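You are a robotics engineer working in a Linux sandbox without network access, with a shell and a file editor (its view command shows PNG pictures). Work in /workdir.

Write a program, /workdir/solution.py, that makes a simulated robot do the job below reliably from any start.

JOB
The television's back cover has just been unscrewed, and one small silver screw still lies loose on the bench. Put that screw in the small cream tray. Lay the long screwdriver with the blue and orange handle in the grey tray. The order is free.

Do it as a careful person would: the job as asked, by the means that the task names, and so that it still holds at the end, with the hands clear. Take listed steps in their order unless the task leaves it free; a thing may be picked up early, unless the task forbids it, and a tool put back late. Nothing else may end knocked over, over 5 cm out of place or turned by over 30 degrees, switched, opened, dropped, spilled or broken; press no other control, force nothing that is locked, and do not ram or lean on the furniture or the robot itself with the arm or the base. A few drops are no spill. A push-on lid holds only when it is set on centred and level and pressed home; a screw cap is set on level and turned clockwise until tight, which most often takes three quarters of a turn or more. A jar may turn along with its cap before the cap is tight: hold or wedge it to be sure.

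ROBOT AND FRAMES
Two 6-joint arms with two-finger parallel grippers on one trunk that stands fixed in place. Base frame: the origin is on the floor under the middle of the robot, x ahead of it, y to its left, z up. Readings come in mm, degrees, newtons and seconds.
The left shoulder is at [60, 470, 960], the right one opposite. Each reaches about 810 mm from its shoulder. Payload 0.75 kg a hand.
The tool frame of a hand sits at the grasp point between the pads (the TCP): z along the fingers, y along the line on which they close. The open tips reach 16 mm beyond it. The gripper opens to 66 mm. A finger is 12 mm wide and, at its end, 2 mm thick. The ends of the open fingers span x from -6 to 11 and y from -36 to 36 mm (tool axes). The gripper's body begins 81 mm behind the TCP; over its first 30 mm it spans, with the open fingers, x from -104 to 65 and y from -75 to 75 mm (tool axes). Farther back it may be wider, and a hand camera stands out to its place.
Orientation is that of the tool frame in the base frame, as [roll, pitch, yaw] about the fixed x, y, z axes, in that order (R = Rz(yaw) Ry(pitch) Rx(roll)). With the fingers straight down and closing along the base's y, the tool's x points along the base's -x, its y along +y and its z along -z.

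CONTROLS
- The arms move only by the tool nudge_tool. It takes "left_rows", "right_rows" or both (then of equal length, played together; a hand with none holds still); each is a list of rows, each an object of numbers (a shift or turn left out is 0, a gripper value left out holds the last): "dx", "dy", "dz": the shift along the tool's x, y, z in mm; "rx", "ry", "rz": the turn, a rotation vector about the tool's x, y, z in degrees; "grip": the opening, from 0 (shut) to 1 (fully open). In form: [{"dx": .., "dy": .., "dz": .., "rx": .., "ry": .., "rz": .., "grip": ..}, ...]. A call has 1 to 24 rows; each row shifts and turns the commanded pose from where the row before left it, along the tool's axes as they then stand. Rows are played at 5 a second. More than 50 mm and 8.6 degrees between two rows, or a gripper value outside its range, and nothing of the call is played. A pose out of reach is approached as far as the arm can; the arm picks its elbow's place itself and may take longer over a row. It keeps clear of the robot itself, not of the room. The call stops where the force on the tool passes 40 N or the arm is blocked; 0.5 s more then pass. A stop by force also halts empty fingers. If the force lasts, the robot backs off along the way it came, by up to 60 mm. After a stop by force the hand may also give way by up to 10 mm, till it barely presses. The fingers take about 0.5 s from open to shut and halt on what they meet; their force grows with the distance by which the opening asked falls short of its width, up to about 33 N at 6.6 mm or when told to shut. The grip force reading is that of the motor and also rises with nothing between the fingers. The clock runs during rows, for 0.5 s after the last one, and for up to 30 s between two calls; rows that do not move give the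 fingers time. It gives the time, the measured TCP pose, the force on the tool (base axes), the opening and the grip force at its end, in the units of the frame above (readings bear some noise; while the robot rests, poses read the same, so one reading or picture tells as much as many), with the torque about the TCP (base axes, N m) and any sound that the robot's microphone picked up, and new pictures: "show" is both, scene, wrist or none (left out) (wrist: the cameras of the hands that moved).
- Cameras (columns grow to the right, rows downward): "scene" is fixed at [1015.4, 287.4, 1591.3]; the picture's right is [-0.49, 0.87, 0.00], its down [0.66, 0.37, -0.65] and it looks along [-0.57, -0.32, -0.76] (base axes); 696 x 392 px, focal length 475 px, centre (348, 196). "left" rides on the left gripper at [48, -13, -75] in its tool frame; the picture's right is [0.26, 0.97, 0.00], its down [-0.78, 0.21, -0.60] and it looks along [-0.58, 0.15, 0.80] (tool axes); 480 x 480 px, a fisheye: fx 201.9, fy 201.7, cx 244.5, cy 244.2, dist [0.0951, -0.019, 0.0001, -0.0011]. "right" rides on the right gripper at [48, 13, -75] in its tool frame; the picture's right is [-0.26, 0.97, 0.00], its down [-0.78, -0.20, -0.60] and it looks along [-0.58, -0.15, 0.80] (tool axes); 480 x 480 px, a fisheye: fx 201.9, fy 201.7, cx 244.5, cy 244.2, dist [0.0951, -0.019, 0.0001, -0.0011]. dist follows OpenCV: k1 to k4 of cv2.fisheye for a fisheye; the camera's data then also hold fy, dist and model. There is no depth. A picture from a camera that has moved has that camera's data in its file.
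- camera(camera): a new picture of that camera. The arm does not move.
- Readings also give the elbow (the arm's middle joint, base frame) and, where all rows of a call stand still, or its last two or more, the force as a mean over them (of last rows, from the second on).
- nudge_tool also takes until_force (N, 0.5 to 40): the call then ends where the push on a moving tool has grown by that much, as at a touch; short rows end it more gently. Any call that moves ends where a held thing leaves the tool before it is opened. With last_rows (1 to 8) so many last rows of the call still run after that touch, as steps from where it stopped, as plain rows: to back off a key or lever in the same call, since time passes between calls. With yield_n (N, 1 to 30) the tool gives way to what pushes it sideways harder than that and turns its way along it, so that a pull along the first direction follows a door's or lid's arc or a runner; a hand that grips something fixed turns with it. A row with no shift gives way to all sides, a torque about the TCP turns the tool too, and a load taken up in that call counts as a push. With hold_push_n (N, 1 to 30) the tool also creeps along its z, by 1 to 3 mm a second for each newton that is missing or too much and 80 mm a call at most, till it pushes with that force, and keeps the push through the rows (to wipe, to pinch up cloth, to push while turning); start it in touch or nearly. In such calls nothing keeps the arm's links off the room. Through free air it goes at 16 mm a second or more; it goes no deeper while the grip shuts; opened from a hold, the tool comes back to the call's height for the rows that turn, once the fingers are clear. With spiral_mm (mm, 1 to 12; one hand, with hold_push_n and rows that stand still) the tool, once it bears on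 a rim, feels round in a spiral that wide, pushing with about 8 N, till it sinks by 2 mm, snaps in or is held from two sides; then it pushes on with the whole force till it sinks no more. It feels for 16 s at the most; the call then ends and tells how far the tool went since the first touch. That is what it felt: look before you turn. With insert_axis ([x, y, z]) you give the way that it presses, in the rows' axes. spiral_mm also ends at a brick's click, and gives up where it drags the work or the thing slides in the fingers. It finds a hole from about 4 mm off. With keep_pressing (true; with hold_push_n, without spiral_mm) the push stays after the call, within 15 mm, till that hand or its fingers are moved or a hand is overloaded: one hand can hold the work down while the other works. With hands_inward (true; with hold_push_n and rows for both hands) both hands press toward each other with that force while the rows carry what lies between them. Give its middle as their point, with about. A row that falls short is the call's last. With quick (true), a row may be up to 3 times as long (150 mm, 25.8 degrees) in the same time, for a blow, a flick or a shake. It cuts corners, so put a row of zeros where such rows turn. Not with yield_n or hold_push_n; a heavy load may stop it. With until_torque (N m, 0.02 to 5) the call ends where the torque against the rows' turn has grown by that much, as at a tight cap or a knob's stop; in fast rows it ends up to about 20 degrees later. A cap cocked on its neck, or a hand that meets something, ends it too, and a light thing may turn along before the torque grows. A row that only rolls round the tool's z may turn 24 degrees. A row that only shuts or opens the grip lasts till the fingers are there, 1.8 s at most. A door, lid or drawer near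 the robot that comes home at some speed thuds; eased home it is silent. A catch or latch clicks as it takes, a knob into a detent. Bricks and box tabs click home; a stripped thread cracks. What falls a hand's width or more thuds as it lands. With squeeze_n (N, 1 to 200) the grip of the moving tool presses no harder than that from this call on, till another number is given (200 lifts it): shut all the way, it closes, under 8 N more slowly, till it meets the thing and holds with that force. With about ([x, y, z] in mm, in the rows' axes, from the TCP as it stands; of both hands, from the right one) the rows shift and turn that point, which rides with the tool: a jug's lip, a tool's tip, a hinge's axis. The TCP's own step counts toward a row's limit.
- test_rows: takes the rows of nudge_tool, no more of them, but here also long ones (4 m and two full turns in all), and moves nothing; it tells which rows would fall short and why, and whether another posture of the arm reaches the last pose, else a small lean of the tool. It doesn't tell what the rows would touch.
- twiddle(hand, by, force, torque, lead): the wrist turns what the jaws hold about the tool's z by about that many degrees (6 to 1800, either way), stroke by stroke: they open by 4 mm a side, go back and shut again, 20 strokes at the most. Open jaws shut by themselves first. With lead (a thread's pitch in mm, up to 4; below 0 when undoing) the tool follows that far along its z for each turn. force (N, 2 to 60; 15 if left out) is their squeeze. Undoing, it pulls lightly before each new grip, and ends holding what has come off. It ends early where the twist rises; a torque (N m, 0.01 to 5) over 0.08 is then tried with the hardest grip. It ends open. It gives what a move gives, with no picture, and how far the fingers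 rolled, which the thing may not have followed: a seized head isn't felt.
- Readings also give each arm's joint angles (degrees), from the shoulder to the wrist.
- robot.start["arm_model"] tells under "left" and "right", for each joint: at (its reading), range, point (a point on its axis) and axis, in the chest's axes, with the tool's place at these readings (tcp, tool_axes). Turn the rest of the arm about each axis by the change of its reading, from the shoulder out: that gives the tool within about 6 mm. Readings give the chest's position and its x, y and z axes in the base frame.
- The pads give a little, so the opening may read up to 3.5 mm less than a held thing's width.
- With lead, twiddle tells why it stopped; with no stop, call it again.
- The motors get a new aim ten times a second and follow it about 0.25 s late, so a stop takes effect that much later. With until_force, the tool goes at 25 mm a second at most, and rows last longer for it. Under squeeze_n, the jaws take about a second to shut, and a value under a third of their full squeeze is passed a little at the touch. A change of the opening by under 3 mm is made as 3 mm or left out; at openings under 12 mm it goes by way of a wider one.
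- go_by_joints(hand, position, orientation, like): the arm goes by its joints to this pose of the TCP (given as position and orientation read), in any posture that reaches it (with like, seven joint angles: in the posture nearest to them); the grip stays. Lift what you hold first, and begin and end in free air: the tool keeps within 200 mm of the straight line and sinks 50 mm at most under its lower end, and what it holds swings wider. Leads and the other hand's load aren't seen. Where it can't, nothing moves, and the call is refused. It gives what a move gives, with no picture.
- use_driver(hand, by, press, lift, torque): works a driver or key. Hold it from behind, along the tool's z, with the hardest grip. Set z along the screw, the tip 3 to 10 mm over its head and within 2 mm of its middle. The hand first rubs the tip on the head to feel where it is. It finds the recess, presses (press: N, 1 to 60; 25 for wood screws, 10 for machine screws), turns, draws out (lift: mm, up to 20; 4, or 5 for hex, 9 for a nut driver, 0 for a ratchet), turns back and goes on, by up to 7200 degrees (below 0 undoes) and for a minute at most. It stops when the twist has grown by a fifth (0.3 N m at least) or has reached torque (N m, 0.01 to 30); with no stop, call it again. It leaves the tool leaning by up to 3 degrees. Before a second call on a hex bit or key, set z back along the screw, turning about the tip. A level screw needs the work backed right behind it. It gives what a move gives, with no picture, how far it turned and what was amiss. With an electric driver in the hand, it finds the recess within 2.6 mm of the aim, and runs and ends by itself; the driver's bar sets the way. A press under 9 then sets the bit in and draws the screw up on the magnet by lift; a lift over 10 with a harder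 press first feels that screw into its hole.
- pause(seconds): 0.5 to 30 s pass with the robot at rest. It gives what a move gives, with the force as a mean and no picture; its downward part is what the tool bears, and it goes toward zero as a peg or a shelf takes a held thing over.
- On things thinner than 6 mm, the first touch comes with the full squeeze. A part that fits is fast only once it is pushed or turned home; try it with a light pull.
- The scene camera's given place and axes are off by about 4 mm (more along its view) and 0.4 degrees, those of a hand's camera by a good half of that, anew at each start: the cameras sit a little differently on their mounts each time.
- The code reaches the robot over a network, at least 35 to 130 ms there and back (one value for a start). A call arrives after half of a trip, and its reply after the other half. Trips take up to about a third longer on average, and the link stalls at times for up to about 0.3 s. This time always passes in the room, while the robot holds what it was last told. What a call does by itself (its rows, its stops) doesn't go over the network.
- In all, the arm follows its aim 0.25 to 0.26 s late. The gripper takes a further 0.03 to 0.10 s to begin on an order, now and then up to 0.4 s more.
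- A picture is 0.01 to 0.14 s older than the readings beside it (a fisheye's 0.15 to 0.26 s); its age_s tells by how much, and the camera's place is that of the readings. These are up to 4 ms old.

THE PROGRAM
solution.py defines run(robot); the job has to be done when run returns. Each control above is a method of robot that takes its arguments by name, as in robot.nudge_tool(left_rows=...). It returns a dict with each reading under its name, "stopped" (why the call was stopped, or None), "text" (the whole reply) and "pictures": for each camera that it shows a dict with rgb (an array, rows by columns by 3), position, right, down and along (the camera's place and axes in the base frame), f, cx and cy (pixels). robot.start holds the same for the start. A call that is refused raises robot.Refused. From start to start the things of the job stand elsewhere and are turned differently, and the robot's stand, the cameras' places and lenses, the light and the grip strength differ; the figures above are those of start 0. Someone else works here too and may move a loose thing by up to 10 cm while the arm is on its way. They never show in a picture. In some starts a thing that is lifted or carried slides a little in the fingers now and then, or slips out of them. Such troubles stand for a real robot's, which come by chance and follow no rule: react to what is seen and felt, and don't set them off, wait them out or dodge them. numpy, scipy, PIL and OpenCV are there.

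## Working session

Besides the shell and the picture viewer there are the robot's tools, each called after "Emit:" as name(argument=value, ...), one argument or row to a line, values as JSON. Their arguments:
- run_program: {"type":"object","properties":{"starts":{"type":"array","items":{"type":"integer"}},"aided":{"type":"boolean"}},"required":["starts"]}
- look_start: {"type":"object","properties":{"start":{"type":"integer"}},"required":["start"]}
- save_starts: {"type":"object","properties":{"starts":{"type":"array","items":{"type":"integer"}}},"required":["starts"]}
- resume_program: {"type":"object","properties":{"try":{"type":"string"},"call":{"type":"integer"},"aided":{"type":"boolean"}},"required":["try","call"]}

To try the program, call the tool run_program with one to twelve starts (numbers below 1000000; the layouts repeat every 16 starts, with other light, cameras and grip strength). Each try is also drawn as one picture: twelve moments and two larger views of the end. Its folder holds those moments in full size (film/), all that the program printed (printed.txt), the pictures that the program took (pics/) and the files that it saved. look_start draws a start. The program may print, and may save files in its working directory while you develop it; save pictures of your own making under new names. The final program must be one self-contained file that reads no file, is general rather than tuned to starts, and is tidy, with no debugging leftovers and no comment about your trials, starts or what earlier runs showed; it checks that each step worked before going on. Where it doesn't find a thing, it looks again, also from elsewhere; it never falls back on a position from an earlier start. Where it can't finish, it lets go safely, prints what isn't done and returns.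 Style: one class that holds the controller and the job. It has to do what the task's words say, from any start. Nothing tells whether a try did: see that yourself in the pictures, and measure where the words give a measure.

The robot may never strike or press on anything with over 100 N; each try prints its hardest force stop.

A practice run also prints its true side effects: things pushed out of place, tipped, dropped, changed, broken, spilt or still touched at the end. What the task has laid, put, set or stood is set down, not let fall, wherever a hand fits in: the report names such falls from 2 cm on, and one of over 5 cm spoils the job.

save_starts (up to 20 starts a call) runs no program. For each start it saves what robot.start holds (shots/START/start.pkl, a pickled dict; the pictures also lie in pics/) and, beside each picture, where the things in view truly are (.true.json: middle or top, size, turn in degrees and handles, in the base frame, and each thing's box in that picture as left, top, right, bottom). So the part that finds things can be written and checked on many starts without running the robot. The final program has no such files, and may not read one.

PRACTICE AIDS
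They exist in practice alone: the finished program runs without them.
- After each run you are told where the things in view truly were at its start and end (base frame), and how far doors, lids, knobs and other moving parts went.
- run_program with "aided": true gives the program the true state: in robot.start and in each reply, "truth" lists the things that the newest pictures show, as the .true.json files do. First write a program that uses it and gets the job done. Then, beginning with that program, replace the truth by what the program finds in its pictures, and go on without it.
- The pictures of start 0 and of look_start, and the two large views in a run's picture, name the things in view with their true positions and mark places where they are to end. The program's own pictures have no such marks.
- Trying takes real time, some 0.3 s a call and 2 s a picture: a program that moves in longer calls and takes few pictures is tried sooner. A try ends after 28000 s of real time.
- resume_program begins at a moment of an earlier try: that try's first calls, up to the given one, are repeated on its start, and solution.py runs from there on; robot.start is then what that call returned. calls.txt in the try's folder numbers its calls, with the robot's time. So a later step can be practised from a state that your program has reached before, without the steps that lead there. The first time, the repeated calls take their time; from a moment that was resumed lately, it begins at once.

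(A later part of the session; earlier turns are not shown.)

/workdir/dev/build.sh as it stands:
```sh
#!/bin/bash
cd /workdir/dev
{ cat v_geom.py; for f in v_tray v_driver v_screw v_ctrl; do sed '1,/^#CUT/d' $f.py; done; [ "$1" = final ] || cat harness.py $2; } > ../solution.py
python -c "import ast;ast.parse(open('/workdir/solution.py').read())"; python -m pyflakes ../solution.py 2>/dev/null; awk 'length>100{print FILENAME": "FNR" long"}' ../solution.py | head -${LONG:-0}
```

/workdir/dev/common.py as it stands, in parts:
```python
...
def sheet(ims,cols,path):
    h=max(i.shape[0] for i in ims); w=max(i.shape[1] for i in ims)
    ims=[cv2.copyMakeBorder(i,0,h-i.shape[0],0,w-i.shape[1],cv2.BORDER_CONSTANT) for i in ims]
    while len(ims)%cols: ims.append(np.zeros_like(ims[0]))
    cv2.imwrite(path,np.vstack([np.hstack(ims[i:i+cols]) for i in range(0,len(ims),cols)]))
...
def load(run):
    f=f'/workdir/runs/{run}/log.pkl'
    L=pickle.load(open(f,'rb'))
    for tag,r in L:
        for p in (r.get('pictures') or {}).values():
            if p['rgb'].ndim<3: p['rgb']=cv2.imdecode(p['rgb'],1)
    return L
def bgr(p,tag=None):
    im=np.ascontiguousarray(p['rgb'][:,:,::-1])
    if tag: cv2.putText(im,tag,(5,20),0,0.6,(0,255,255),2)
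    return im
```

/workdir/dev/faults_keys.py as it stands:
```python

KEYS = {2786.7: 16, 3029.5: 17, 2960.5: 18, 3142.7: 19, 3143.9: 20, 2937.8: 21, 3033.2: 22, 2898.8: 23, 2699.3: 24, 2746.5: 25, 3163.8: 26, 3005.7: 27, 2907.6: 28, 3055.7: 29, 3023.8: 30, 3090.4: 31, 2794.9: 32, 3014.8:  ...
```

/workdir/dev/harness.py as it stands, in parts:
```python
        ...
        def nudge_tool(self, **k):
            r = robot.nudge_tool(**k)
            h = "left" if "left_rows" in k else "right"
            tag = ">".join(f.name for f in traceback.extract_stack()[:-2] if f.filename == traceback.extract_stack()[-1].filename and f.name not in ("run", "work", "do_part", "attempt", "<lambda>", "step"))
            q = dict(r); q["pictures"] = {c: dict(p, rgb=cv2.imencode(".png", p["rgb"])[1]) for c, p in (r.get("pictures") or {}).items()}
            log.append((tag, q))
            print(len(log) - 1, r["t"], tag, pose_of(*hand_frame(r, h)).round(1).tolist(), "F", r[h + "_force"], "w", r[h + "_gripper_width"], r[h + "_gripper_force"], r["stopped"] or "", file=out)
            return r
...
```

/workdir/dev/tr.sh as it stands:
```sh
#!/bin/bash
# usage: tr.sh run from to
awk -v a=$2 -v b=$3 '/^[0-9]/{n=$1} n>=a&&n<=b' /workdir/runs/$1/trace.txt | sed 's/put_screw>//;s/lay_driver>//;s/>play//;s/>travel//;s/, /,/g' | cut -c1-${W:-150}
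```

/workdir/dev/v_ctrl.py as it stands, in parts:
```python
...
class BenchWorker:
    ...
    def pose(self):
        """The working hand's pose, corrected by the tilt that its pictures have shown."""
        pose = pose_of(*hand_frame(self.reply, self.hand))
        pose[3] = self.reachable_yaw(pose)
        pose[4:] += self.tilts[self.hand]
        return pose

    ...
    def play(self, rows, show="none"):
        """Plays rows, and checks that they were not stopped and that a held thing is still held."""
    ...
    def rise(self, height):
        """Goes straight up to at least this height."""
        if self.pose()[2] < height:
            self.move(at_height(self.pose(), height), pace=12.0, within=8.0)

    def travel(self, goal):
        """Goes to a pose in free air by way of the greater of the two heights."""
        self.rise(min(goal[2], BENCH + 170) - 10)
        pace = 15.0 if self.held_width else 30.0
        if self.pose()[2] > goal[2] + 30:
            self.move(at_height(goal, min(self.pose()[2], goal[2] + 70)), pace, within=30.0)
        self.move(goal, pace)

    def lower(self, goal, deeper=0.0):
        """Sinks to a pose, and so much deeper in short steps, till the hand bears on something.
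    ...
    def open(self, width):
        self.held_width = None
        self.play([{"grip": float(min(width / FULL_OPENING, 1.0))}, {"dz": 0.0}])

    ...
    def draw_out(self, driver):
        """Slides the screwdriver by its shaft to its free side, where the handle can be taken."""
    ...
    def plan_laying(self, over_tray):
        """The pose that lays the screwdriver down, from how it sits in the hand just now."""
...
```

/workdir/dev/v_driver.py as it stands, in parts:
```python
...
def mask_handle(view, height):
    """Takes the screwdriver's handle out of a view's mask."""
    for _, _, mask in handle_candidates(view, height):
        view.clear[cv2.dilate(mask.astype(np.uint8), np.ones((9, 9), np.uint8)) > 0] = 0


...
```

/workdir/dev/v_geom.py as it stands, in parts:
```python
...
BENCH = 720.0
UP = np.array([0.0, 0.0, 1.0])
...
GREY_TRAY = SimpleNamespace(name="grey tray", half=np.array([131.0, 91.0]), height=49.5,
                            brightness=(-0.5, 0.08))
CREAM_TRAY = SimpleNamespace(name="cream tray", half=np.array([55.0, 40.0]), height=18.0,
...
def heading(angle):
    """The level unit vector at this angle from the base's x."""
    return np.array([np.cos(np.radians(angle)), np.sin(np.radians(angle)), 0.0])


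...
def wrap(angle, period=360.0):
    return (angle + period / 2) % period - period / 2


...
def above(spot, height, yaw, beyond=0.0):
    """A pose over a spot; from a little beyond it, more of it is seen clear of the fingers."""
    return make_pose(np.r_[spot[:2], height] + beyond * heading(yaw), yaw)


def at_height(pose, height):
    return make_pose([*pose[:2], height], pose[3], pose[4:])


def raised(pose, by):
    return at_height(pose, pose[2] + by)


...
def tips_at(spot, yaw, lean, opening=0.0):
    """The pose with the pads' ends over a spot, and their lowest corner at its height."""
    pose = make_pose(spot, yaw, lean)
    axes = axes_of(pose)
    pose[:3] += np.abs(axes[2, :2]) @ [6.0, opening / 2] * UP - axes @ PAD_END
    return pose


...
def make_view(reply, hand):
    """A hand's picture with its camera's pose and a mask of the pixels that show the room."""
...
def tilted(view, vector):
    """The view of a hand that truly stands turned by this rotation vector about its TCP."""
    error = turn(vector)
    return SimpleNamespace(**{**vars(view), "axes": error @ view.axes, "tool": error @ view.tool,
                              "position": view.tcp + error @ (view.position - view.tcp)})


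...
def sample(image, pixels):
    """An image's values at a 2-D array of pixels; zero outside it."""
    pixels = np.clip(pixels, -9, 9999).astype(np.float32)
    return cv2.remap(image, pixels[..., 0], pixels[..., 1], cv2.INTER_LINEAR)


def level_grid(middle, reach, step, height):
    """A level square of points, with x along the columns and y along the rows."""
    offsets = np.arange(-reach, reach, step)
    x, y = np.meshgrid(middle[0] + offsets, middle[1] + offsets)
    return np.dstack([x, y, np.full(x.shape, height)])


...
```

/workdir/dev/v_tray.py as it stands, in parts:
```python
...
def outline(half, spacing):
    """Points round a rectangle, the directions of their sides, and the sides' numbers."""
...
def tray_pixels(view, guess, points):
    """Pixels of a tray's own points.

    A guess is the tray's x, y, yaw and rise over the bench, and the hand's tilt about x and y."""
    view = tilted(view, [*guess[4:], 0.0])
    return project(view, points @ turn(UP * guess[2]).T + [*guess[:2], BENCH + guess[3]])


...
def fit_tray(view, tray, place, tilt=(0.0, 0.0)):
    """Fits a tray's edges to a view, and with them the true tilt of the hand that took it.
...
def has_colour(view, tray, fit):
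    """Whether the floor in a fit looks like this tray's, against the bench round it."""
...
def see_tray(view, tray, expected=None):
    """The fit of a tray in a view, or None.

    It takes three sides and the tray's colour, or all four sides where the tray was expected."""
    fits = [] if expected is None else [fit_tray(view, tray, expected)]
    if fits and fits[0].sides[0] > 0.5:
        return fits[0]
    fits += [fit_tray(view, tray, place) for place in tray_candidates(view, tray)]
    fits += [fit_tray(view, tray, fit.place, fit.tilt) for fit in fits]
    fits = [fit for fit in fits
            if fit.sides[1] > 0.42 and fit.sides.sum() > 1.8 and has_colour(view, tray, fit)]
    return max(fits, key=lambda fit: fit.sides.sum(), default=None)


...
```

```bash
cd /workdir/dev && W=135 ./tr.sh 018_start23 1 140 | grep -v "lower\|ease" | cut -c1-135; echo; W=135 ./tr.sh 018_start19 1 140 | grep "fit_screw\|see_screws\|draw_out>grasp\|grasp\|test_rows"
```

```text
1 2.4 find_tray>look_from>move [340.3,419.7,1015.4,0.2,-0.2,0.8] F [13.3,-3.3,4.9] w 65.9 0.1 
2 3.7 find_tray>look_from>move [340.8,419.8,959.2,-0.3,-0.6,-1.5] F [0.5,0.2,6.7] w 65.9 0.0 
3 4.5 find_tray>look_from>look [340.6,419.8,958.9,-0.3,-0.6,-1.5] F [0.6,0.7,7.1] w 65.9 0.1 
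    see_tray ([245.6,424.3,172.6],[0.5,-1.1],[0.5,0.79,0.81,0.82])
4 7.6 find_tray>check_tray>look_from>move [281.3,424.3,914.1,-0.0,0.3,1.4] F [12.6,-1.6,0.6] w 65.9 0.0 
5 9.0 find_tray>check_tray>look_from>move [281.9,423.0,854.8,0.1,-0.2,-1.5] F [1.3,0.7,7.7] w 65.9 0.1 
6 9.7 find_tray>check_tray>look_from>look [281.7,423.0,854.6,0.1,-0.2,-1.5] F [0.4,-0.2,8.2] w 65.9 0.1 
    see_tray ([241.8,435.9,174.0],[1.2,-0.6],[0.61,0.69,0.73,0.75])
7 11.2 find_screw>look_from>rise>move [276.9,425.0,871.9,0.1,0.2,0.0] F [-0.4,-1.4,-12.5] w 65.9 0.1 
8 12.2 find_screw>look_from>rise>move [281.6,423.4,879.8,0.2,-0.1,-1.3] F [1.3,1.4,-11.2] w 65.9 0.1 
9 13.8 find_screw>look_from>move [339.1,417.9,955.6,0.1,-0.3,-1.3] F [-12.3,-0.5,-4.3] w 65.9 0.0 
10 14.5 find_screw>look_from>look [339.6,417.9,955.8,0.1,-0.3,-1.3] F [-11.5,0.6,-4.5] w 65.9 0.0 
    see_screws [([355.8,342.7],[130.3,1.3],False),([248.1,654.4],[143.7,3.9],False)]
    test_rows every row is in reach
11 16.9 find_screw>look_from>move [357.3,344.3,921.2,-49.7,0.1,0.2] F [-10.0,5.5,0.5] w 65.9 0.1 
12 18.3 find_screw>look_from>move [364.7,338.4,853.1,-50.0,-0.3,-0.5] F [2.9,-0.1,7.4] w 65.9 0.0 
13 19.1 find_screw>look_from>look [364.5,338.5,852.9,-50.0,-0.3,-0.5] F [1.8,0.1,6.5] w 65.9 0.0 
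    see_screws [([351.0,355.3],[124.4,1.2],False),([430.3,368.9],[61.0,7.8],False)]
    test_rows every row is in reach
14 20.4 pick_screw>open [363.6,338.4,852.0,-49.9,-0.2,-0.6] F [2.6,0.0,6.2] w 30.1 0.1 
15 22.0 pick_screw>move [353.1,349.8,798.9,-55.4,-0.0,0.0] F [1.9,-1.1,8.3] w 30.1 0.0 
16 23.3 pick_screw>move [353.2,352.2,771.3,-55.4,-0.1,0.1] F [3.1,-2.0,6.4] w 30.1 0.1 
17 24.1 pick_screw>check_screw>look [353.0,352.3,771.1,-55.4,-0.1,0.1] F [1.7,-1.8,6.7] w 30.1 0.0 
    fit_screw ([358.6,358.1],-43.6,0.3799999952316284)
    test_rows every row is in reach
18 26.5 pick_screw>move [357.7,357.0,758.9,-44.2,0.1,0.1] F [-9.9,3.9,3.5] w 30.1 0.0 
28 35.0 pick_screw>check_screw>look [360.3,356.1,736.8,-43.8,0.1,0.3] F [-1.4,1.0,-4.3] w 30.1 0.0 
    fit_screw ([360.2,359.3],-37.6,0.27000001072883606)
29 36.5 pick_screw>grasp [360.3,356.0,736.9,-43.8,0.1,0.3] F [0.5,-0.5,-0.5] w 6.7 24.2 
30 38.0 place_screw>rise>move [358.1,357.4,778.3,-43.8,0.5,1.1] F [7.8,-3.2,-10.6] w 6.7 24.2 
31 40.6 place_screw>look_from>move [287.7,433.7,783.6,-0.2,-0.2,-0.2] F [11.1,-4.0,-7.3] w 6.7 24.4 
32 41.4 place_screw>look_from>look [287.7,433.8,783.7,0.1,-0.3,-0.3] F [10.5,-2.7,-8.4] w 6.7 24.2 
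    see_tray ([241.1,446.0,175.0],[2.8,-0.4],[0.42,0.55,0.7,0.73])
    test_rows every row is in reach
33 44.8 place_screw>move [243.9,445.6,783.3,0.1,-0.2,0.2] F [11.5,-3.5,-8.6] w 6.7 24.0 
34 46.1 place_screw>move [249.7,445.9,771.0,-0.1,-0.0,-1.5] F [3.4,-1.6,8.8] w 6.7 24.7 
35 47.3 place_screw>move [244.3,446.2,765.2,-0.1,0.1,-0.0] F [0.9,-0.3,8.4] w 6.7 24.0 
41 52.9 place_screw>open [242.5,446.0,740.8,0.5,0.1,0.3] F [-6.0,3.0,8.3] w 18.9 0.0 
42 54.9 look_from>rise>move [237.2,447.1,804.2,0.2,0.1,1.3] F [-1.0,-1.6,-14.3] w 18.9 0.0 
43 56.1 look_from>move [266.1,445.9,820.5,-0.0,-0.0,0.1] F [-2.0,0.3,-10.2] w 18.9 0.0 
44 56.8 look_from>look [266.4,445.9,820.6,-0.0,-0.0,0.0] F [-1.4,-0.2,-9.2] w 18.9 0.1 
    see_tray ([240.3,437.7,174.3],[1.0,0.6],[0.42,0.55,0.59,0.64])
    see_screws [([230.8,436.8],[177.0,1.2],True),([242.7,400.0],[174.7,11.1],False)]
45 61.0 withdraw>rise>move [266.7,446.5,897.9,0.3,0.1,0.2] F [1.6,-0.9,-11.4] w 18.9 0.1 
46 62.3 withdraw>open [267.0,446.0,898.4,0.3,-0.1,0.2] F [1.1,-0.8,-8.3] w 65.6 0.0 
47 63.9 travel>move [340.2,420.3,954.5,-0.2,-0.2,-0.9] F [-11.5,2.8,-4.9] w 65.6 0.0 
48 67.3 find_tray>look_from>move [400.0,-337.1,973.0,90.0,0.4,1.6] F [16.8,7.3,2.2] w 65.9 0.0 
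49 68.0 find_tray>look_from>look [399.9,-337.2,973.0,90.0,0.4,1.6] F [15.1,6.4,1.8] w 65.9 0.0 
    see_tray ([364.9,-431.0,89.6],[-1.8,-0.4],[0.21,0.53,0.59,0.67])
50 70.4 find_tray>check_tray>look_from>move [365.2,-396.9,969.7,89.8,1.9,0.1] F [14.9,4.6,3.1] w 65.9 0.0 
51 71.7 find_tray>check_tray>look_from>move [367.9,-397.1,908.6,89.8,2.3,-1.7] F [2.4,0.1,6.6] w 65.9 0.1 
52 72.5 find_tray>check_tray>look_from>look [367.4,-397.1,907.8,90.1,2.3,-1.6] F [0.1,0.3,6.0] w 65.9 0.1 
    see_tray ([365.3,-430.6,89.6],[0.2,0.2],[0.57,0.57,0.72,0.76])
53 73.6 find_driver>look_from>move [367.2,-397.2,907.5,90.1,2.3,-1.5] F [-0.5,0.0,6.5] w 65.9 0.1 
54 74.4 find_driver>look_from>look [367.1,-397.2,907.4,90.1,2.3,-1.5] F [0.4,-0.3,5.4] w 65.9 0.0 
    see_driver ([311.0,-93.0,737.0],[114.9,0.9,0.9,4.2])
55 76.8 find_driver>look_from>move [330.6,-177.3,889.2,115.0,1.4,0.5] F [-11.2,-11.3,-1.1] w 65.9 0.0 
56 77.6 find_driver>look_from>look [330.7,-177.1,889.4,115.0,1.4,0.5] F [-9.9,-12.1,-0.5] w 65.9 0.1 
    see_driver ([307.7,-93.9,736.0],[113.8,0.5,0.7,5.1])
    test_rows every row is in reach
57 79.1 pick_driver>open [330.5,-176.2,889.0,114.9,1.4,0.8] F [-4.3,-6.4,1.0] w 48.0 0.1 
58 80.6 pick_driver>move [342.5,-167.1,822.6,113.9,6.7,-9.7] F [2.3,2.2,6.2] w 48.0 0.1 
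59 82.0 pick_driver>move [340.4,-169.2,794.1,114.1,6.9,-9.8] F [1.1,2.2,6.5] w 48.0 0.1 
60 82.8 pick_driver>check_driver>look [340.3,-169.5,793.8,114.1,6.9,-9.8] F [1.4,2.7,7.2] w 48.0 0.0 
    see_driver ([310.6,-95.1,734.6],[113.6,-0.1,0.8,4.8])
61 84.2 pick_driver>move [341.2,-174.5,778.7,113.3,5.2,-10.1] F [-0.8,-1.8,5.8] w 48.0 0.0 
70 92.7 pick_driver>grasp [344.2,-170.8,741.6,113.2,6.3,-10.1] F [-3.8,-3.9,5.6] w 29.8 24.1 
71 95.3 place_driver>rise>move [338.7,-176.8,822.7,113.1,4.4,-8.5] F [-1.1,-0.9,-12.0] w 29.8 23.8 
72 96.5 place_driver>rise>move [343.7,-171.6,841.2,113.2,6.1,-10.1] F [0.0,-0.9,-11.8] w 29.8 24.1 
73 97.2 place_driver>plan_laying>look [344.0,-171.2,841.7,113.2,6.1,-10.2] F [-0.3,-1.0,-11.4] w 29.8 23.9 
    see_driver ([310.1,-95.1,833.0],[113.1,-2.4,0.8,4.2])
    laying_pose [395.8,-501.4,742.3,118.0,2.2,1.2]
74 102.7 place_driver>move [397.1,-491.3,844.5,118.1,6.3,-0.1] F [-14.0,3.2,-0.1] w 29.8 24.2 
75 103.4 place_driver>plan_laying>look [397.3,-491.3,844.6,118.1,6.3,-0.1] F [-13.7,2.5,0.5] w 29.8 24.0 
    see_driver ([355.9,-418.7,841.5],[117.9,0.0,0.8,4.2])
    see_tray None
76 106.0 place_driver>plan_laying>find_tray>check_tray>look_from>rise>move [394.5,-492.8,866.8,118.1,6.3,1.9] F [0.5,-1.0,-12.1] w 29.8
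77 107.2 place_driver>plan_laying>find_tray>check_tray>look_from>rise>move [398.3,-491.0,882.1,118.2,6.3,-0.0] F [6.7,-1.9,-8.3] w 29.8
78 109.3 place_driver>plan_laying>find_tray>check_tray>look_from>move [368.8,-396.8,901.2,89.8,1.1,-0.6] F [14.6,2.7,-5.6] w 29.8 24.3 
79 110.1 place_driver>plan_laying>find_tray>check_tray>look_from>look [368.6,-396.8,901.2,89.8,1.1,-0.6] F [14.0,2.3,-5.7] w 29.8 23.9 
    see_tray ([365.3,-430.0,89.3],[0.1,-0.0],[0.0,0.6,0.74,0.75])
    laying_pose [334.4,-501.9,740.5,59.9,3.4,-2.0]
80 113.7 place_driver>move [336.6,-500.3,902.8,60.2,5.4,-1.8] F [14.9,-1.6,-6.0] w 29.8 24.3 
81 115.4 place_driver>move [337.9,-502.6,848.4,59.9,5.1,-3.1] F [2.2,0.4,6.9] w 29.8 23.9 
82 116.2 place_driver>plan_laying>look [337.6,-502.6,848.2,59.9,5.1,-3.1] F [1.7,0.6,7.1] w 29.8 24.2 
    see_driver ([377.1,-428.4,845.3],[59.9,0.8,0.8,4.3])
    see_tray None
83 118.9 place_driver>plan_laying>find_tray>check_tray>look_from>rise>move [329.8,-502.0,868.0,59.9,5.2,-1.0] F [0.5,-0.5,-13.4] w 29.8
84 120.1 place_driver>plan_laying>find_tray>check_tray>look_from>rise>move [337.5,-503.0,879.7,59.8,4.9,-3.1] F [1.4,-0.6,-12.6] w 29.4
85 122.4 place_driver>plan_laying>find_tray>check_tray>look_from>move [367.1,-398.0,907.7,89.5,1.2,-1.6] F [-12.0,-3.5,-2.9] w 29.4 24.
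86 123.2 place_driver>plan_laying>find_tray>check_tray>look_from>look [367.8,-397.8,907.8,89.6,1.3,-1.7] F [-13.3,-3.8,-3.1] w 29.4 23.
    see_tray ([366.1,-430.1,89.4],[0.0,-0.1],[0.0,0.59,0.7,0.73])
    laying_pose [334.8,-502.5,741.6,59.6,3.4,-2.0]
87 126.8 place_driver>move [337.8,-500.0,902.6,60.4,5.1,-0.4] F [15.2,-0.8,-4.6] w 29.8 24.5 
88 128.6 place_driver>move [337.3,-502.4,850.3,59.2,4.8,-3.0] F [1.6,-0.3,6.5] w 29.8 24.0 
89 129.3 place_driver>plan_laying>look [337.1,-502.4,850.1,59.2,4.8,-3.0] F [1.2,0.8,7.3] w 29.8 24.3 
    see_driver ([377.8,-428.3,847.8],[59.3,1.1,0.8,4.3])
    see_tray None
90 132.0 place_driver>plan_laying>find_tray>check_tray>look_from>rise>move [331.2,-501.3,867.8,59.3,5.4,-1.0] F [1.1,0.0,-12.8] w 29.8 
91 133.2 place_driver>plan_laying>find_tray>check_tray>look_from>rise>move [336.7,-503.0,879.9,58.9,4.6,-3.0] F [1.2,-0.7,-12.7] w 29.8
92 135.6 place_driver>plan_laying>find_tray>check_tray>look_from>move [368.4,-397.2,908.2,89.5,1.3,-1.3] F [-12.5,-3.2,-3.0] w 29.8 24.
93 136.3 place_driver>plan_laying>find_tray>check_tray>look_from>look [368.5,-396.8,908.4,89.6,1.2,-1.3] F [-12.7,-4.1,-3.7] w 29.8 24.
    see_tray ([366.2,-430.1,89.3],[-0.0,-0.0],[0.0,0.59,0.71,0.73])
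    laying_pose [334.7,-502.8,741.4,59.5,3.0,-1.8]
94 139.9 place_driver>move [338.6,-500.9,903.7,60.4,4.6,-0.3] F [15.2,-0.6,-3.8] w 29.8 24.4 
95 141.7 place_driver>move [336.1,-504.2,849.6,59.2,4.3,-2.7] F [0.6,1.1,6.2] w 29.8 24.3 
96 142.4 place_driver>plan_laying>look [336.0,-504.2,849.3,59.2,4.3,-2.7] F [1.2,0.4,6.9] w 29.8 24.3 
    see_driver ([376.5,-430.4,845.4],[59.4,0.1,0.8,4.3])
    see_tray None
97 145.1 place_driver>plan_laying>find_tray>check_tray>look_from>rise>move [329.5,-503.4,867.9,59.3,4.8,-0.7] F [0.4,0.9,-12.5] w 29.8 
98 146.3 place_driver>plan_laying>find_tray>check_tray>look_from>rise>move [335.3,-504.7,879.7,58.9,4.3,-2.8] F [1.0,-1.1,-12.7] w 29.8
99 148.7 place_driver>plan_laying>find_tray>check_tray>look_from>move [368.6,-396.7,907.2,89.5,1.1,-1.2] F [-13.1,-3.2,-3.7] w 29.8 23.
100 149.4 place_driver>plan_laying>find_tray>check_tray>look_from>look [368.6,-396.5,907.4,89.6,1.1,-1.1] F [-12.6,-2.9,-2.4] w 29.8 24
    see_tray ([365.1,-429.5,89.3],[0.1,0.2],[0.0,0.6,0.73,0.77])
    laying_pose [333.8,-501.8,741.5,59.4,3.4,-2.0]
101 153.0 place_driver>move [338.7,-500.8,903.0,60.4,4.9,-1.1] F [15.2,-1.6,-4.9] w 29.8 23.8 
102 154.8 place_driver>move [334.8,-502.5,849.7,59.1,4.8,-3.0] F [1.5,1.1,7.4] w 29.8 23.4 
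103 155.5 place_driver>plan_laying>look [334.5,-502.5,849.2,59.1,4.8,-3.0] F [2.8,0.5,7.1] w 29.8 23.7 
    see_driver ([374.9,-428.8,846.4],[59.3,0.6,0.8,4.3])
    see_tray None
104 158.2 place_driver>plan_laying>find_tray>check_tray>look_from>rise>move [326.1,-500.7,867.8,59.0,5.2,-0.8] F [-0.1,-0.2,-14.0] w 29
105 159.3 place_driver>plan_laying>find_tray>check_tray>look_from>rise>move [335.6,-502.8,879.7,59.1,4.6,-3.0] F [1.3,-1.9,-11.7] w 29.
106 161.7 place_driver>plan_laying>find_tray>check_tray>look_from>move [367.3,-397.4,908.1,89.4,1.1,-1.4] F [-13.0,-3.7,-4.0] w 29.8 23
107 162.5 place_driver>plan_laying>find_tray>check_tray>look_from>look [367.5,-397.3,908.3,89.4,1.1,-1.4] F [-11.6,-3.4,-2.6] w 29.8 24
    see_tray ([365.8,-429.6,89.3],[-0.0,-0.1],[0.0,0.6,0.68,0.7])
    laying_pose [334.3,-501.8,741.1,59.2,3.3,-2.0]
108 169.1 place_driver>move [344.4,-491.2,809.8,62.3,4.4,-2.1] F [3.2,0.2,7.0] w 29.8 23.7 
109 170.2 place_driver>move [340.9,-500.0,800.6,60.1,4.8,-2.1] F [2.6,1.1,6.9] w 29.8 24.4 
110 171.4 place_driver>move [333.7,-501.3,796.8,59.4,4.8,-1.7] F [4.9,-0.8,4.8] w 29.8 23.8 
124 184.6 place_driver>open [332.7,-501.3,742.6,59.4,4.8,-1.2] F [-0.3,-0.6,-3.9] w 41.6 0.1 
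125 187.5 look_from>rise>move [327.6,-499.7,863.9,59.3,5.1,-0.0] F [0.4,-0.6,-12.2] w 41.6 0.0 
126 188.5 look_from>rise>move [332.0,-501.1,870.3,59.4,4.8,-1.2] F [1.0,1.5,-10.4] w 41.6 0.1 
127 189.5 look_from>move [334.1,-503.0,879.4,59.4,1.4,0.4] F [-0.3,-0.2,-11.1] w 41.6 0.1 
128 190.2 look_from>look [334.4,-503.0,879.7,59.4,1.4,0.4] F [0.7,-1.5,-11.7] w 41.6 0.0 
    see_tray ([367.9,-428.3,89.1],[-0.1,0.7],[0.52,0.52,0.61,0.61])
    see_driver ([372.4,-425.2,736.9],[60.2,0.8,1.0,5.4])
    see_driver ([372.0,-426.1,741.0],[60.1,-0.3,0.7,5.1])
129 191.6 withdraw>rise>move [335.0,-502.8,900.7,59.5,1.4,0.4] F [0.9,-0.4,-11.6] w 41.6 0.2 
130 192.8 withdraw>open [335.5,-502.4,901.5,59.0,1.2,0.4] F [0.6,0.3,-9.5] w 65.6 0.2 
131 194.9 travel>move [397.0,-341.3,986.5,89.8,1.0,-2.1] F [-13.1,-5.6,-5.8] w 65.6 0.1 

    see_screws [([451.0,462.9],[127.4,1.7],False),([227.1,225.4],[86.2,4.9],False)]
    test_rows every row is in reach
    see_screws [([452.2,462.6],[128.3,0.8],False),([344.9,421.4],[102.3,7.1],True)]
    test_rows every row is in reach
    fit_screw ([458.6,458.6],-45.7,0.3199999928474426)
    test_rows every row is in reach
    fit_screw ([461.4,458.6],-39.7,0.28999999165534973)
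    fit_screw ([459.8,457.0],-51.7,0.30000001192092896)
49 56.5 pick_screw>grasp [462.6,456.5,736.4,-45.6,-0.1,0.5] F [0.5,-0.3,0.4] w 6.8 26.1 
    test_rows every row is in reach
    see_screws [([284.6,429.7],[173.8,1.4],True),([279.5,386.7],[-166.5,10.7],False)]
    test_rows every row is in reach
98 121.0 pick_driver>grasp [441.9,-62.0,742.0,114.3,4.0,-10.6] F [8.1,10.9,-0.2] w 29.8 25.9 
```

```bash
cd /workdir/dev && cat > t26.py <<'E'
import sys,glob,time; sys.path.insert(0,'/workdir/dev')
from common import load, sheet, bgr
from v_screw import *
L=load('018_start23'); ims=[]
for n in (75,82):
    r=L[n][1]; v=tilted(make_view(r,'right'),[-1.6,-0.2,0]); mask_handle(v,v.tcp[2]-7)
    f=fit_tray(v,GREY_TRAY,np.array([365.3,-430.6,89.6])); f2=fit_tray(v,GREY_TRAY,f.place,f.tilt)
    print(f.place,f.tilt,f.sides,has_colour(v,GREY_TRAY,f),f2.sides,has_colour(v,GREY_TRAY,f2))
    tray=GREY_TRAY; fit=f
    floor = level_grid([0, 0], 0.6, 0.1, 0.5).reshape(-1, 3) * [*tray.half, tray.height]
    ring = outline(tray.half + 12 + tray.height / 2, 3.0)[0]
    im=bgr(r['pictures']['right']); im[v.clear==0]//=2; cs=[]
    for points,c in ((floor,(0,255,0)), (np.c_[ring, np.zeros(len(ring))],(0,0,255))):
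        pixels = tray_pixels(v, [*fit.place, 0.0, *fit.tilt], points)[None]
        ok=sample(v.clear, pixels) > 0; cs.append(sample(v.tones, pixels)[ok])
        for p in pixels[ok]: cv2.circle(im,tuple(p.astype(int).tolist()),1,c,-1)
    i,o=cs; o=o[o[:,0]>=np.median(o[:,0])]; print(len(i),len(o),np.median(i,0)-np.median(o,0))
    ims.append(im)
sheet(ims,2,'/tmp/a.png')
E
python t26.py
```

```text
[ 369.378888   -430.86944632   88.94994484] [0.24669882 0.01991871] [0.50484924 0.630284   0.72219006 0.79144963] False [0.48789389 0.63706923 0.7287581  0.79554414] False
16 99 [-0.50287104  0.16198424 -0.06794327]
[ 368.90349901 -428.0994103    89.0935437 ] [0.58999005 0.16509495] [0.         0.50479392 0.56186416 0.58968788] False [0.         0.51159216 0.57953606 0.60155899] False
5 97 [-0.09106874  0.12790442 -0.04629823]
```

View /tmp/a.png

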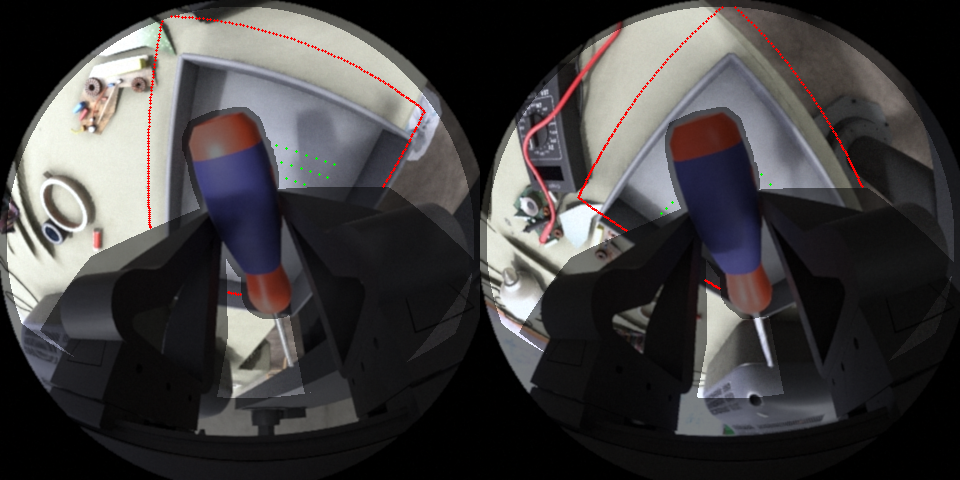

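```bash
cd /workdir/dev && python - <<'E'
s=open('v_tray.py').read()
old=s[s.index('    It takes three sides'):s.index('    fits += [fit_tray(view, tray, place) for')]
new='''    Three sides have to show; away from where it was expected, its colour has to be right too."""
    fits = []
    if expected is not None:
        fit = fit_tray(view, tray, expected)
        unmoved = np.linalg.norm(fit.place - expected) < 12
        if fit.sides[0] > 0.5 or (unmoved and fit.sides[1] > 0.45):
            return fit
        fits.append(fit)
'''
s=s.replace(old,new).replace('level_grid([0, 0], 0.6, 0.1, 0.5)','level_grid([0, 0], 0.75, 0.1, 0.5)')
open('v_tray.py','w').write(s)
E
python t26.py; cat t12.py
```

```text
[ 369.378888   -430.86944632   88.94994484] [0.24669882 0.01991871] [0.50484924 0.630284   0.72219006 0.79144963] False [0.48789389 0.63706923 0.7287581  0.79554414] False
16 99 [-0.50287104  0.16198424 -0.06794327]
[ 368.90349901 -428.0994103    89.0935437 ] [0.58999005 0.16509495] [0.         0.50479392 0.56186416 0.58968788] True [0.         0.51159216 0.57953606 0.60155899] True
5 97 [-0.09106874  0.12790442 -0.04629823]
import os; os.environ['OMP_NUM_THREADS']='1'; os.environ['OPENBLAS_NUM_THREADS']='1'
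import sys,glob,pickle; sys.path.insert(0,'/workdir/dev')
from common import load, truth
from v_screw import *
cv2.setNumThreads(1)
def do(run):
    out=[]; T=truth(int(run.split('start')[1])%16); sh=np.array(T['cross-head screwdriver']['centre'][:2])-[412,-39]
    P={'left':(CREAM_TRAY,np.array([*T['screw tray']['centre'][:2],T['screw tray']['yaw']])),'right':(GREY_TRAY,np.array([*(sh+[470,-380]),90.]))}
    rng=np.random.default_rng(1); cnt={}
    for n,(tag,r) in enumerate(load(run)):
        for hand in r.get('pictures') or {}:
            if hand=='scene' or 'pick_' in tag: continue
            cnt[tag]=cnt.get(tag,0)+1
            if cnt[tag]>3: continue
            v=make_view(r,hand); tray,pl=P[hand]
            if hand=='right' and 20<r['right_gripper_width']<35: mask_handle(v,v.tcp[2]-7)
            d=np.linalg.norm(v.tcp[:2]-pl[:2])
            starts=[('none',None)]
            if d<110 and 'survey' not in tag:
                starts=[('exp',pl+rng.normal(size=3)*[7,7,3]),('moved',pl+np.r_[heading(rng.uniform(0,360))[:2]*rng.uniform(25,100),rng.normal()*5])]
            for kind,c in starts:
                f=see_tray(v,tray,c)
                out.append(dict(run=run,n=n,tag=tag,tray=tray.name,kind=kind,f=f,e=f and np.linalg.norm(f.place[:2]-pl[:2]),d=d))
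    return out
if __name__=='__main__':
    from multiprocessing import Pool
    runs=[f.split('/')[-2] for a in sys.argv[1:] for f in sorted(glob.glob(f'/workdir/runs/{a}/log.pkl'))]
    with Pool() as p: R=sum(p.map(do,runs,1),[])
    pickle.dump(R,open('/tmp/trayfits.pkl','wb'))
    np.set_printoptions(precision=2,suppress=True,linewidth=200)
    for tray in ('cream tray','grey tray'):
        for kind in ('none','exp','moved'):
            A=[r for r in R if r['tray']==tray and r['kind']==kind]
            print(tray,kind,len(A),'found',sum(r['f'] is not None for r in A),'median e',np.median([r['e'] for r in A if r['f']]).round(1))
            for r in A:
                if (r['f'] and r['e']>(18 if kind=='none' else 13)) or (not r['f'] and r['d']<150): print('   ',r['run'],r['n'],r['tag'][-36:],'d %.0f'%r['d'],r['f'] and ('e %.0f'%r['e'],r['f'].sides,r['f'].tilt))
```

```bash
cd /workdir/dev && sed -i 's/brightness=(-0.5, 0.08)/brightness=(-0.65, 0.08)/' v_geom.py && time python t12.py '008_*' '018_*' '007_*' 2>&1 | cut -c1-170
```

```text
cream tray none 50 found 31 median e 10.3
    008_start103 3 put_screw>find_tray>survey>look d 97 ('e 21', array([0.56, 0.61, 0.83, 0.87]), array([ 0.9 , -0.03]))
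    008_start103 10 put_screw>find_screw>survey>look d 98 ('e 27', array([0.52, 0.61, 0.71, 0.75]), array([-0.49,  0.14]))
    008_start104 3 put_screw>find_tray>survey>look d 109 ('e 27', array([0.27, 0.46, 0.6 , 0.73]), array([-0.13,  0.75]))
    008_start104 10 put_screw>find_screw>survey>look d 108 ('e 24', array([0.32, 0.45, 0.58, 0.7 ]), array([-0.22,  0.31]))
    008_start105 3 put_screw>find_tray>survey>look d 148 ('e 24', array([0.62, 0.67, 0.74, 0.79]), array([-2.6 , -0.88]))
    008_start105 10 put_screw>find_screw>survey>look d 147 ('e 24', array([0.69, 0.7 , 0.77, 0.84]), array([-2.46, -0.56]))
cream tray exp 65 found 65 median e 4.1
    018_start23 3 put_screw>find_tray>look_from>look d 99 ('e 18', array([0.59, 0.7 , 0.75, 0.83]), array([ 0.94, -1.12]))
    018_start23 10 put_screw>find_screw>look_from>look d 98 ('e 20', array([0.52, 0.63, 0.79, 0.84]), array([ 0.53, -1.14]))
cream tray moved 65 found 65 median e 4.1
    018_start23 3 put_screw>find_tray>look_from>look d 99 ('e 19', array([0.54, 0.6 , 0.66, 0.83]), array([ 0.68, -0.99]))
    018_start23 10 put_screw>find_screw>look_from>look d 98 ('e 21', array([0.55, 0.61, 0.76, 0.81]), array([ 0.29, -0.97]))
grey tray none 59 found 16 median e 3.6
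    008_start108 44 lay_driver>find_tray>survey>look d 74 ('e 23', array([0.28, 0.54, 0.56, 0.63]), array([4.06, 2.64]))
grey tray exp 90 found 90 median e 3.3
    008_start105 50 lay_driver>find_driver>look d 31 ('e 17', array([0.43, 0.52, 0.58, 0.78]), array([2.06, 0.19]))
    007_start101 50 lay_driver>find_driver>look d 37 ('e 15', array([0.47, 0.47, 0.61, 0.87]), array([-0.19, -2.06]))
grey tray moved 90 found 84 median e 3.3
    008_start103 75 >find_tray>look_at_tray>look_at>look d 32 None
    008_start103 84 >find_tray>look_at_tray>look_at>look d 35 None
    018_start23 79 >find_tray>check_tray>look_from>look d 33 None
    018_start23 82 driver>place_driver>plan_laying>look d 80 None
    018_start23 86 >find_tray>check_tray>look_from>look d 32 None
    018_start23 93 >find_tray>check_tray>look_from>look d 33 None
real	3m36.760s
user	6m51.333s
sys	0m10.979s
```

```bash
cd /workdir/dev && cat > faults_body.py <<'E'
PLAN = {16: ((90, 31), 60), 17: ((60, -20), 75), 18: ((45, 31), 45), 19: ("wall", 30),
        20: ("stale", "stale_tray"), 21: ("wall_end", "stale"), 22: ("mid", "over"), 23: ("wall", 70),
        24: ("rim", "mid"), 25: ((70, 80), "side"), 26: ("wall", "tip"), 27: ("mid", "butt"), 28: ((30, -59), 55),
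        29: ("rim", "over"), 30: ("stale_tray", "mid"), 31: ("mid", "over"), 32: ((200, 60), 72), 33: ((110, 0), "tip"), 34: ((170, 10), "butt"), 35: ((55, 60), "mid")}
SH=[(100,-50),(-50,0),(0,50),(0,50),(0,50),(0,0),(0,0),(-100,-50),(0,0),(0,-50),(-50,50),(-50,0),(0,50),(0,50),(0,50),(0,50)]
_Worker = BenchWorker
class BenchWorker(_Worker):
    def __init__(self, robot):
        super().__init__(robot)
        st = robot.start
        key = sum(st['left_position']) + sum(st['right_position']) + st['left_force'][0]
        n = KEYS[min(KEYS, key=lambda k: abs(k - key))]
        self.sf, self.df = PLAN[n]
        self.corner = np.r_[np.add(SH[n % 16], (369, 193)), BENCH]
        print("FAULTS", self.sf, self.df)
    def drop(self, goal):
        self.travel(goal)
        self.robot.nudge_tool(**{self.hand + "_rows": [{"grip": 0.7}, {"dz": 0.0}]})
        self.play([{"grip": 0.0}, {"dz": 0.0}, {"dz": 0.0}])
    def pick_screw(self, mark):
        if self.sf == "stale":
            self.sf = None; mark.position = mark.position + [-60, 50, 0]; mark.pinch[:2] += [-60, 50]
        super().pick_screw(mark)
    def place_screw(self):
        f, self.sf = self.sf, None
        if f: self.rise(782)
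        if isinstance(f, tuple):
            gap, yaw = f
            spot = self.corner + 170 * heading(31) + gap * heading(121) + UP
            near = spot + max(0, 125 - gap) * heading(121)
            goal = tips_at(near, yaw, (0, 0)) if gap >= 125 else tips_at(spot, yaw, 30 * heading(211) * min(1, (125 - gap) / 60), 7)
            self.travel(at_height(goal, 782)); self.move(raised(goal, 24), 6.0, 4.0); self.lower(goal)
            self.open(12); self.rise(800); raise RuntimeError("laid by the TV")
        if f == "mid": self.drop(above((self.pose()[:2] * 0.5 + self.place[:2] * 0.5), 782, -20))
        if f == "rim":
            side = heading(self.place[2] + 90); side *= np.sign(side[0])
            self.drop(above(self.place[:2] + 38 * side[:2], 782, 0))
        if f in ("wall", "wall_end"):
            side = heading(self.place[2] + 90); side *= np.sign(side[0])
            goal = above(self.place[:2] + (58 if f == "wall" else 64) * side[:2], self.picked_at[2] + 1, wrap(self.place[2] + (90 if f == "wall_end" else 0), 180))
            self.travel(at_height(goal, 782)); self.move(at_height(goal, 766), 6.0, 4.0); self.lower(goal)
            self.open(12); self.rise(790); raise RuntimeError("laid by the wall")
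        if f == "stale_tray": self.place = self.place + [50, -60, 20]
        super().place_screw()
    def pick_driver(self, driver, lean):
        if self.df == "stale":
            self.df = None; driver.butt = driver.butt + [-60, -50, 0]
        if isinstance(self.df, int):
            by, self.df = self.df, None
            move = self.move
            def push(goal, pace=30.0, within=12.0):
                if pace == 5.0: goal = self.pose() + np.r_[by * heading(31) + 2 * UP, 0, 0, 0]
                move(goal, pace, within)
            self.move = push
            try: self.draw_out(driver)
            finally: self.move = move
            raise RuntimeError("pushed to the TV")
        super().pick_driver(driver, lean)
    def place_driver(self):
        f, self.df = self.df, None
        if f in ("mid", "over", "tip", "butt", "side"):
            self.rise(840); goal = self.plan_laying(False)
            if f == "mid": self.drop(at_height(self.pose() * 0.8 + goal * 0.2, 840))
            if f == "over": self.drop(at_height(goal + [8, 5, 0, 3, 0, 0], 840))
            if f == "side": goal[3] -= 25
            else: goal[:3] += heading(goal[3]) * (30 if f == "tip" else -30)
            self.travel(at_height(goal, 840)); self.move(at_height(goal, 800), 6.0, 4.0); self.lower(goal)
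            self.open(42); return
        if f == "stale_tray": self.place = self.place + [50, -70, 10]
        super().place_driver()
E
cat faults_keys.py faults_body.py > faults.py; ./build.sh dev faults.py
```

```text
(no output)
```

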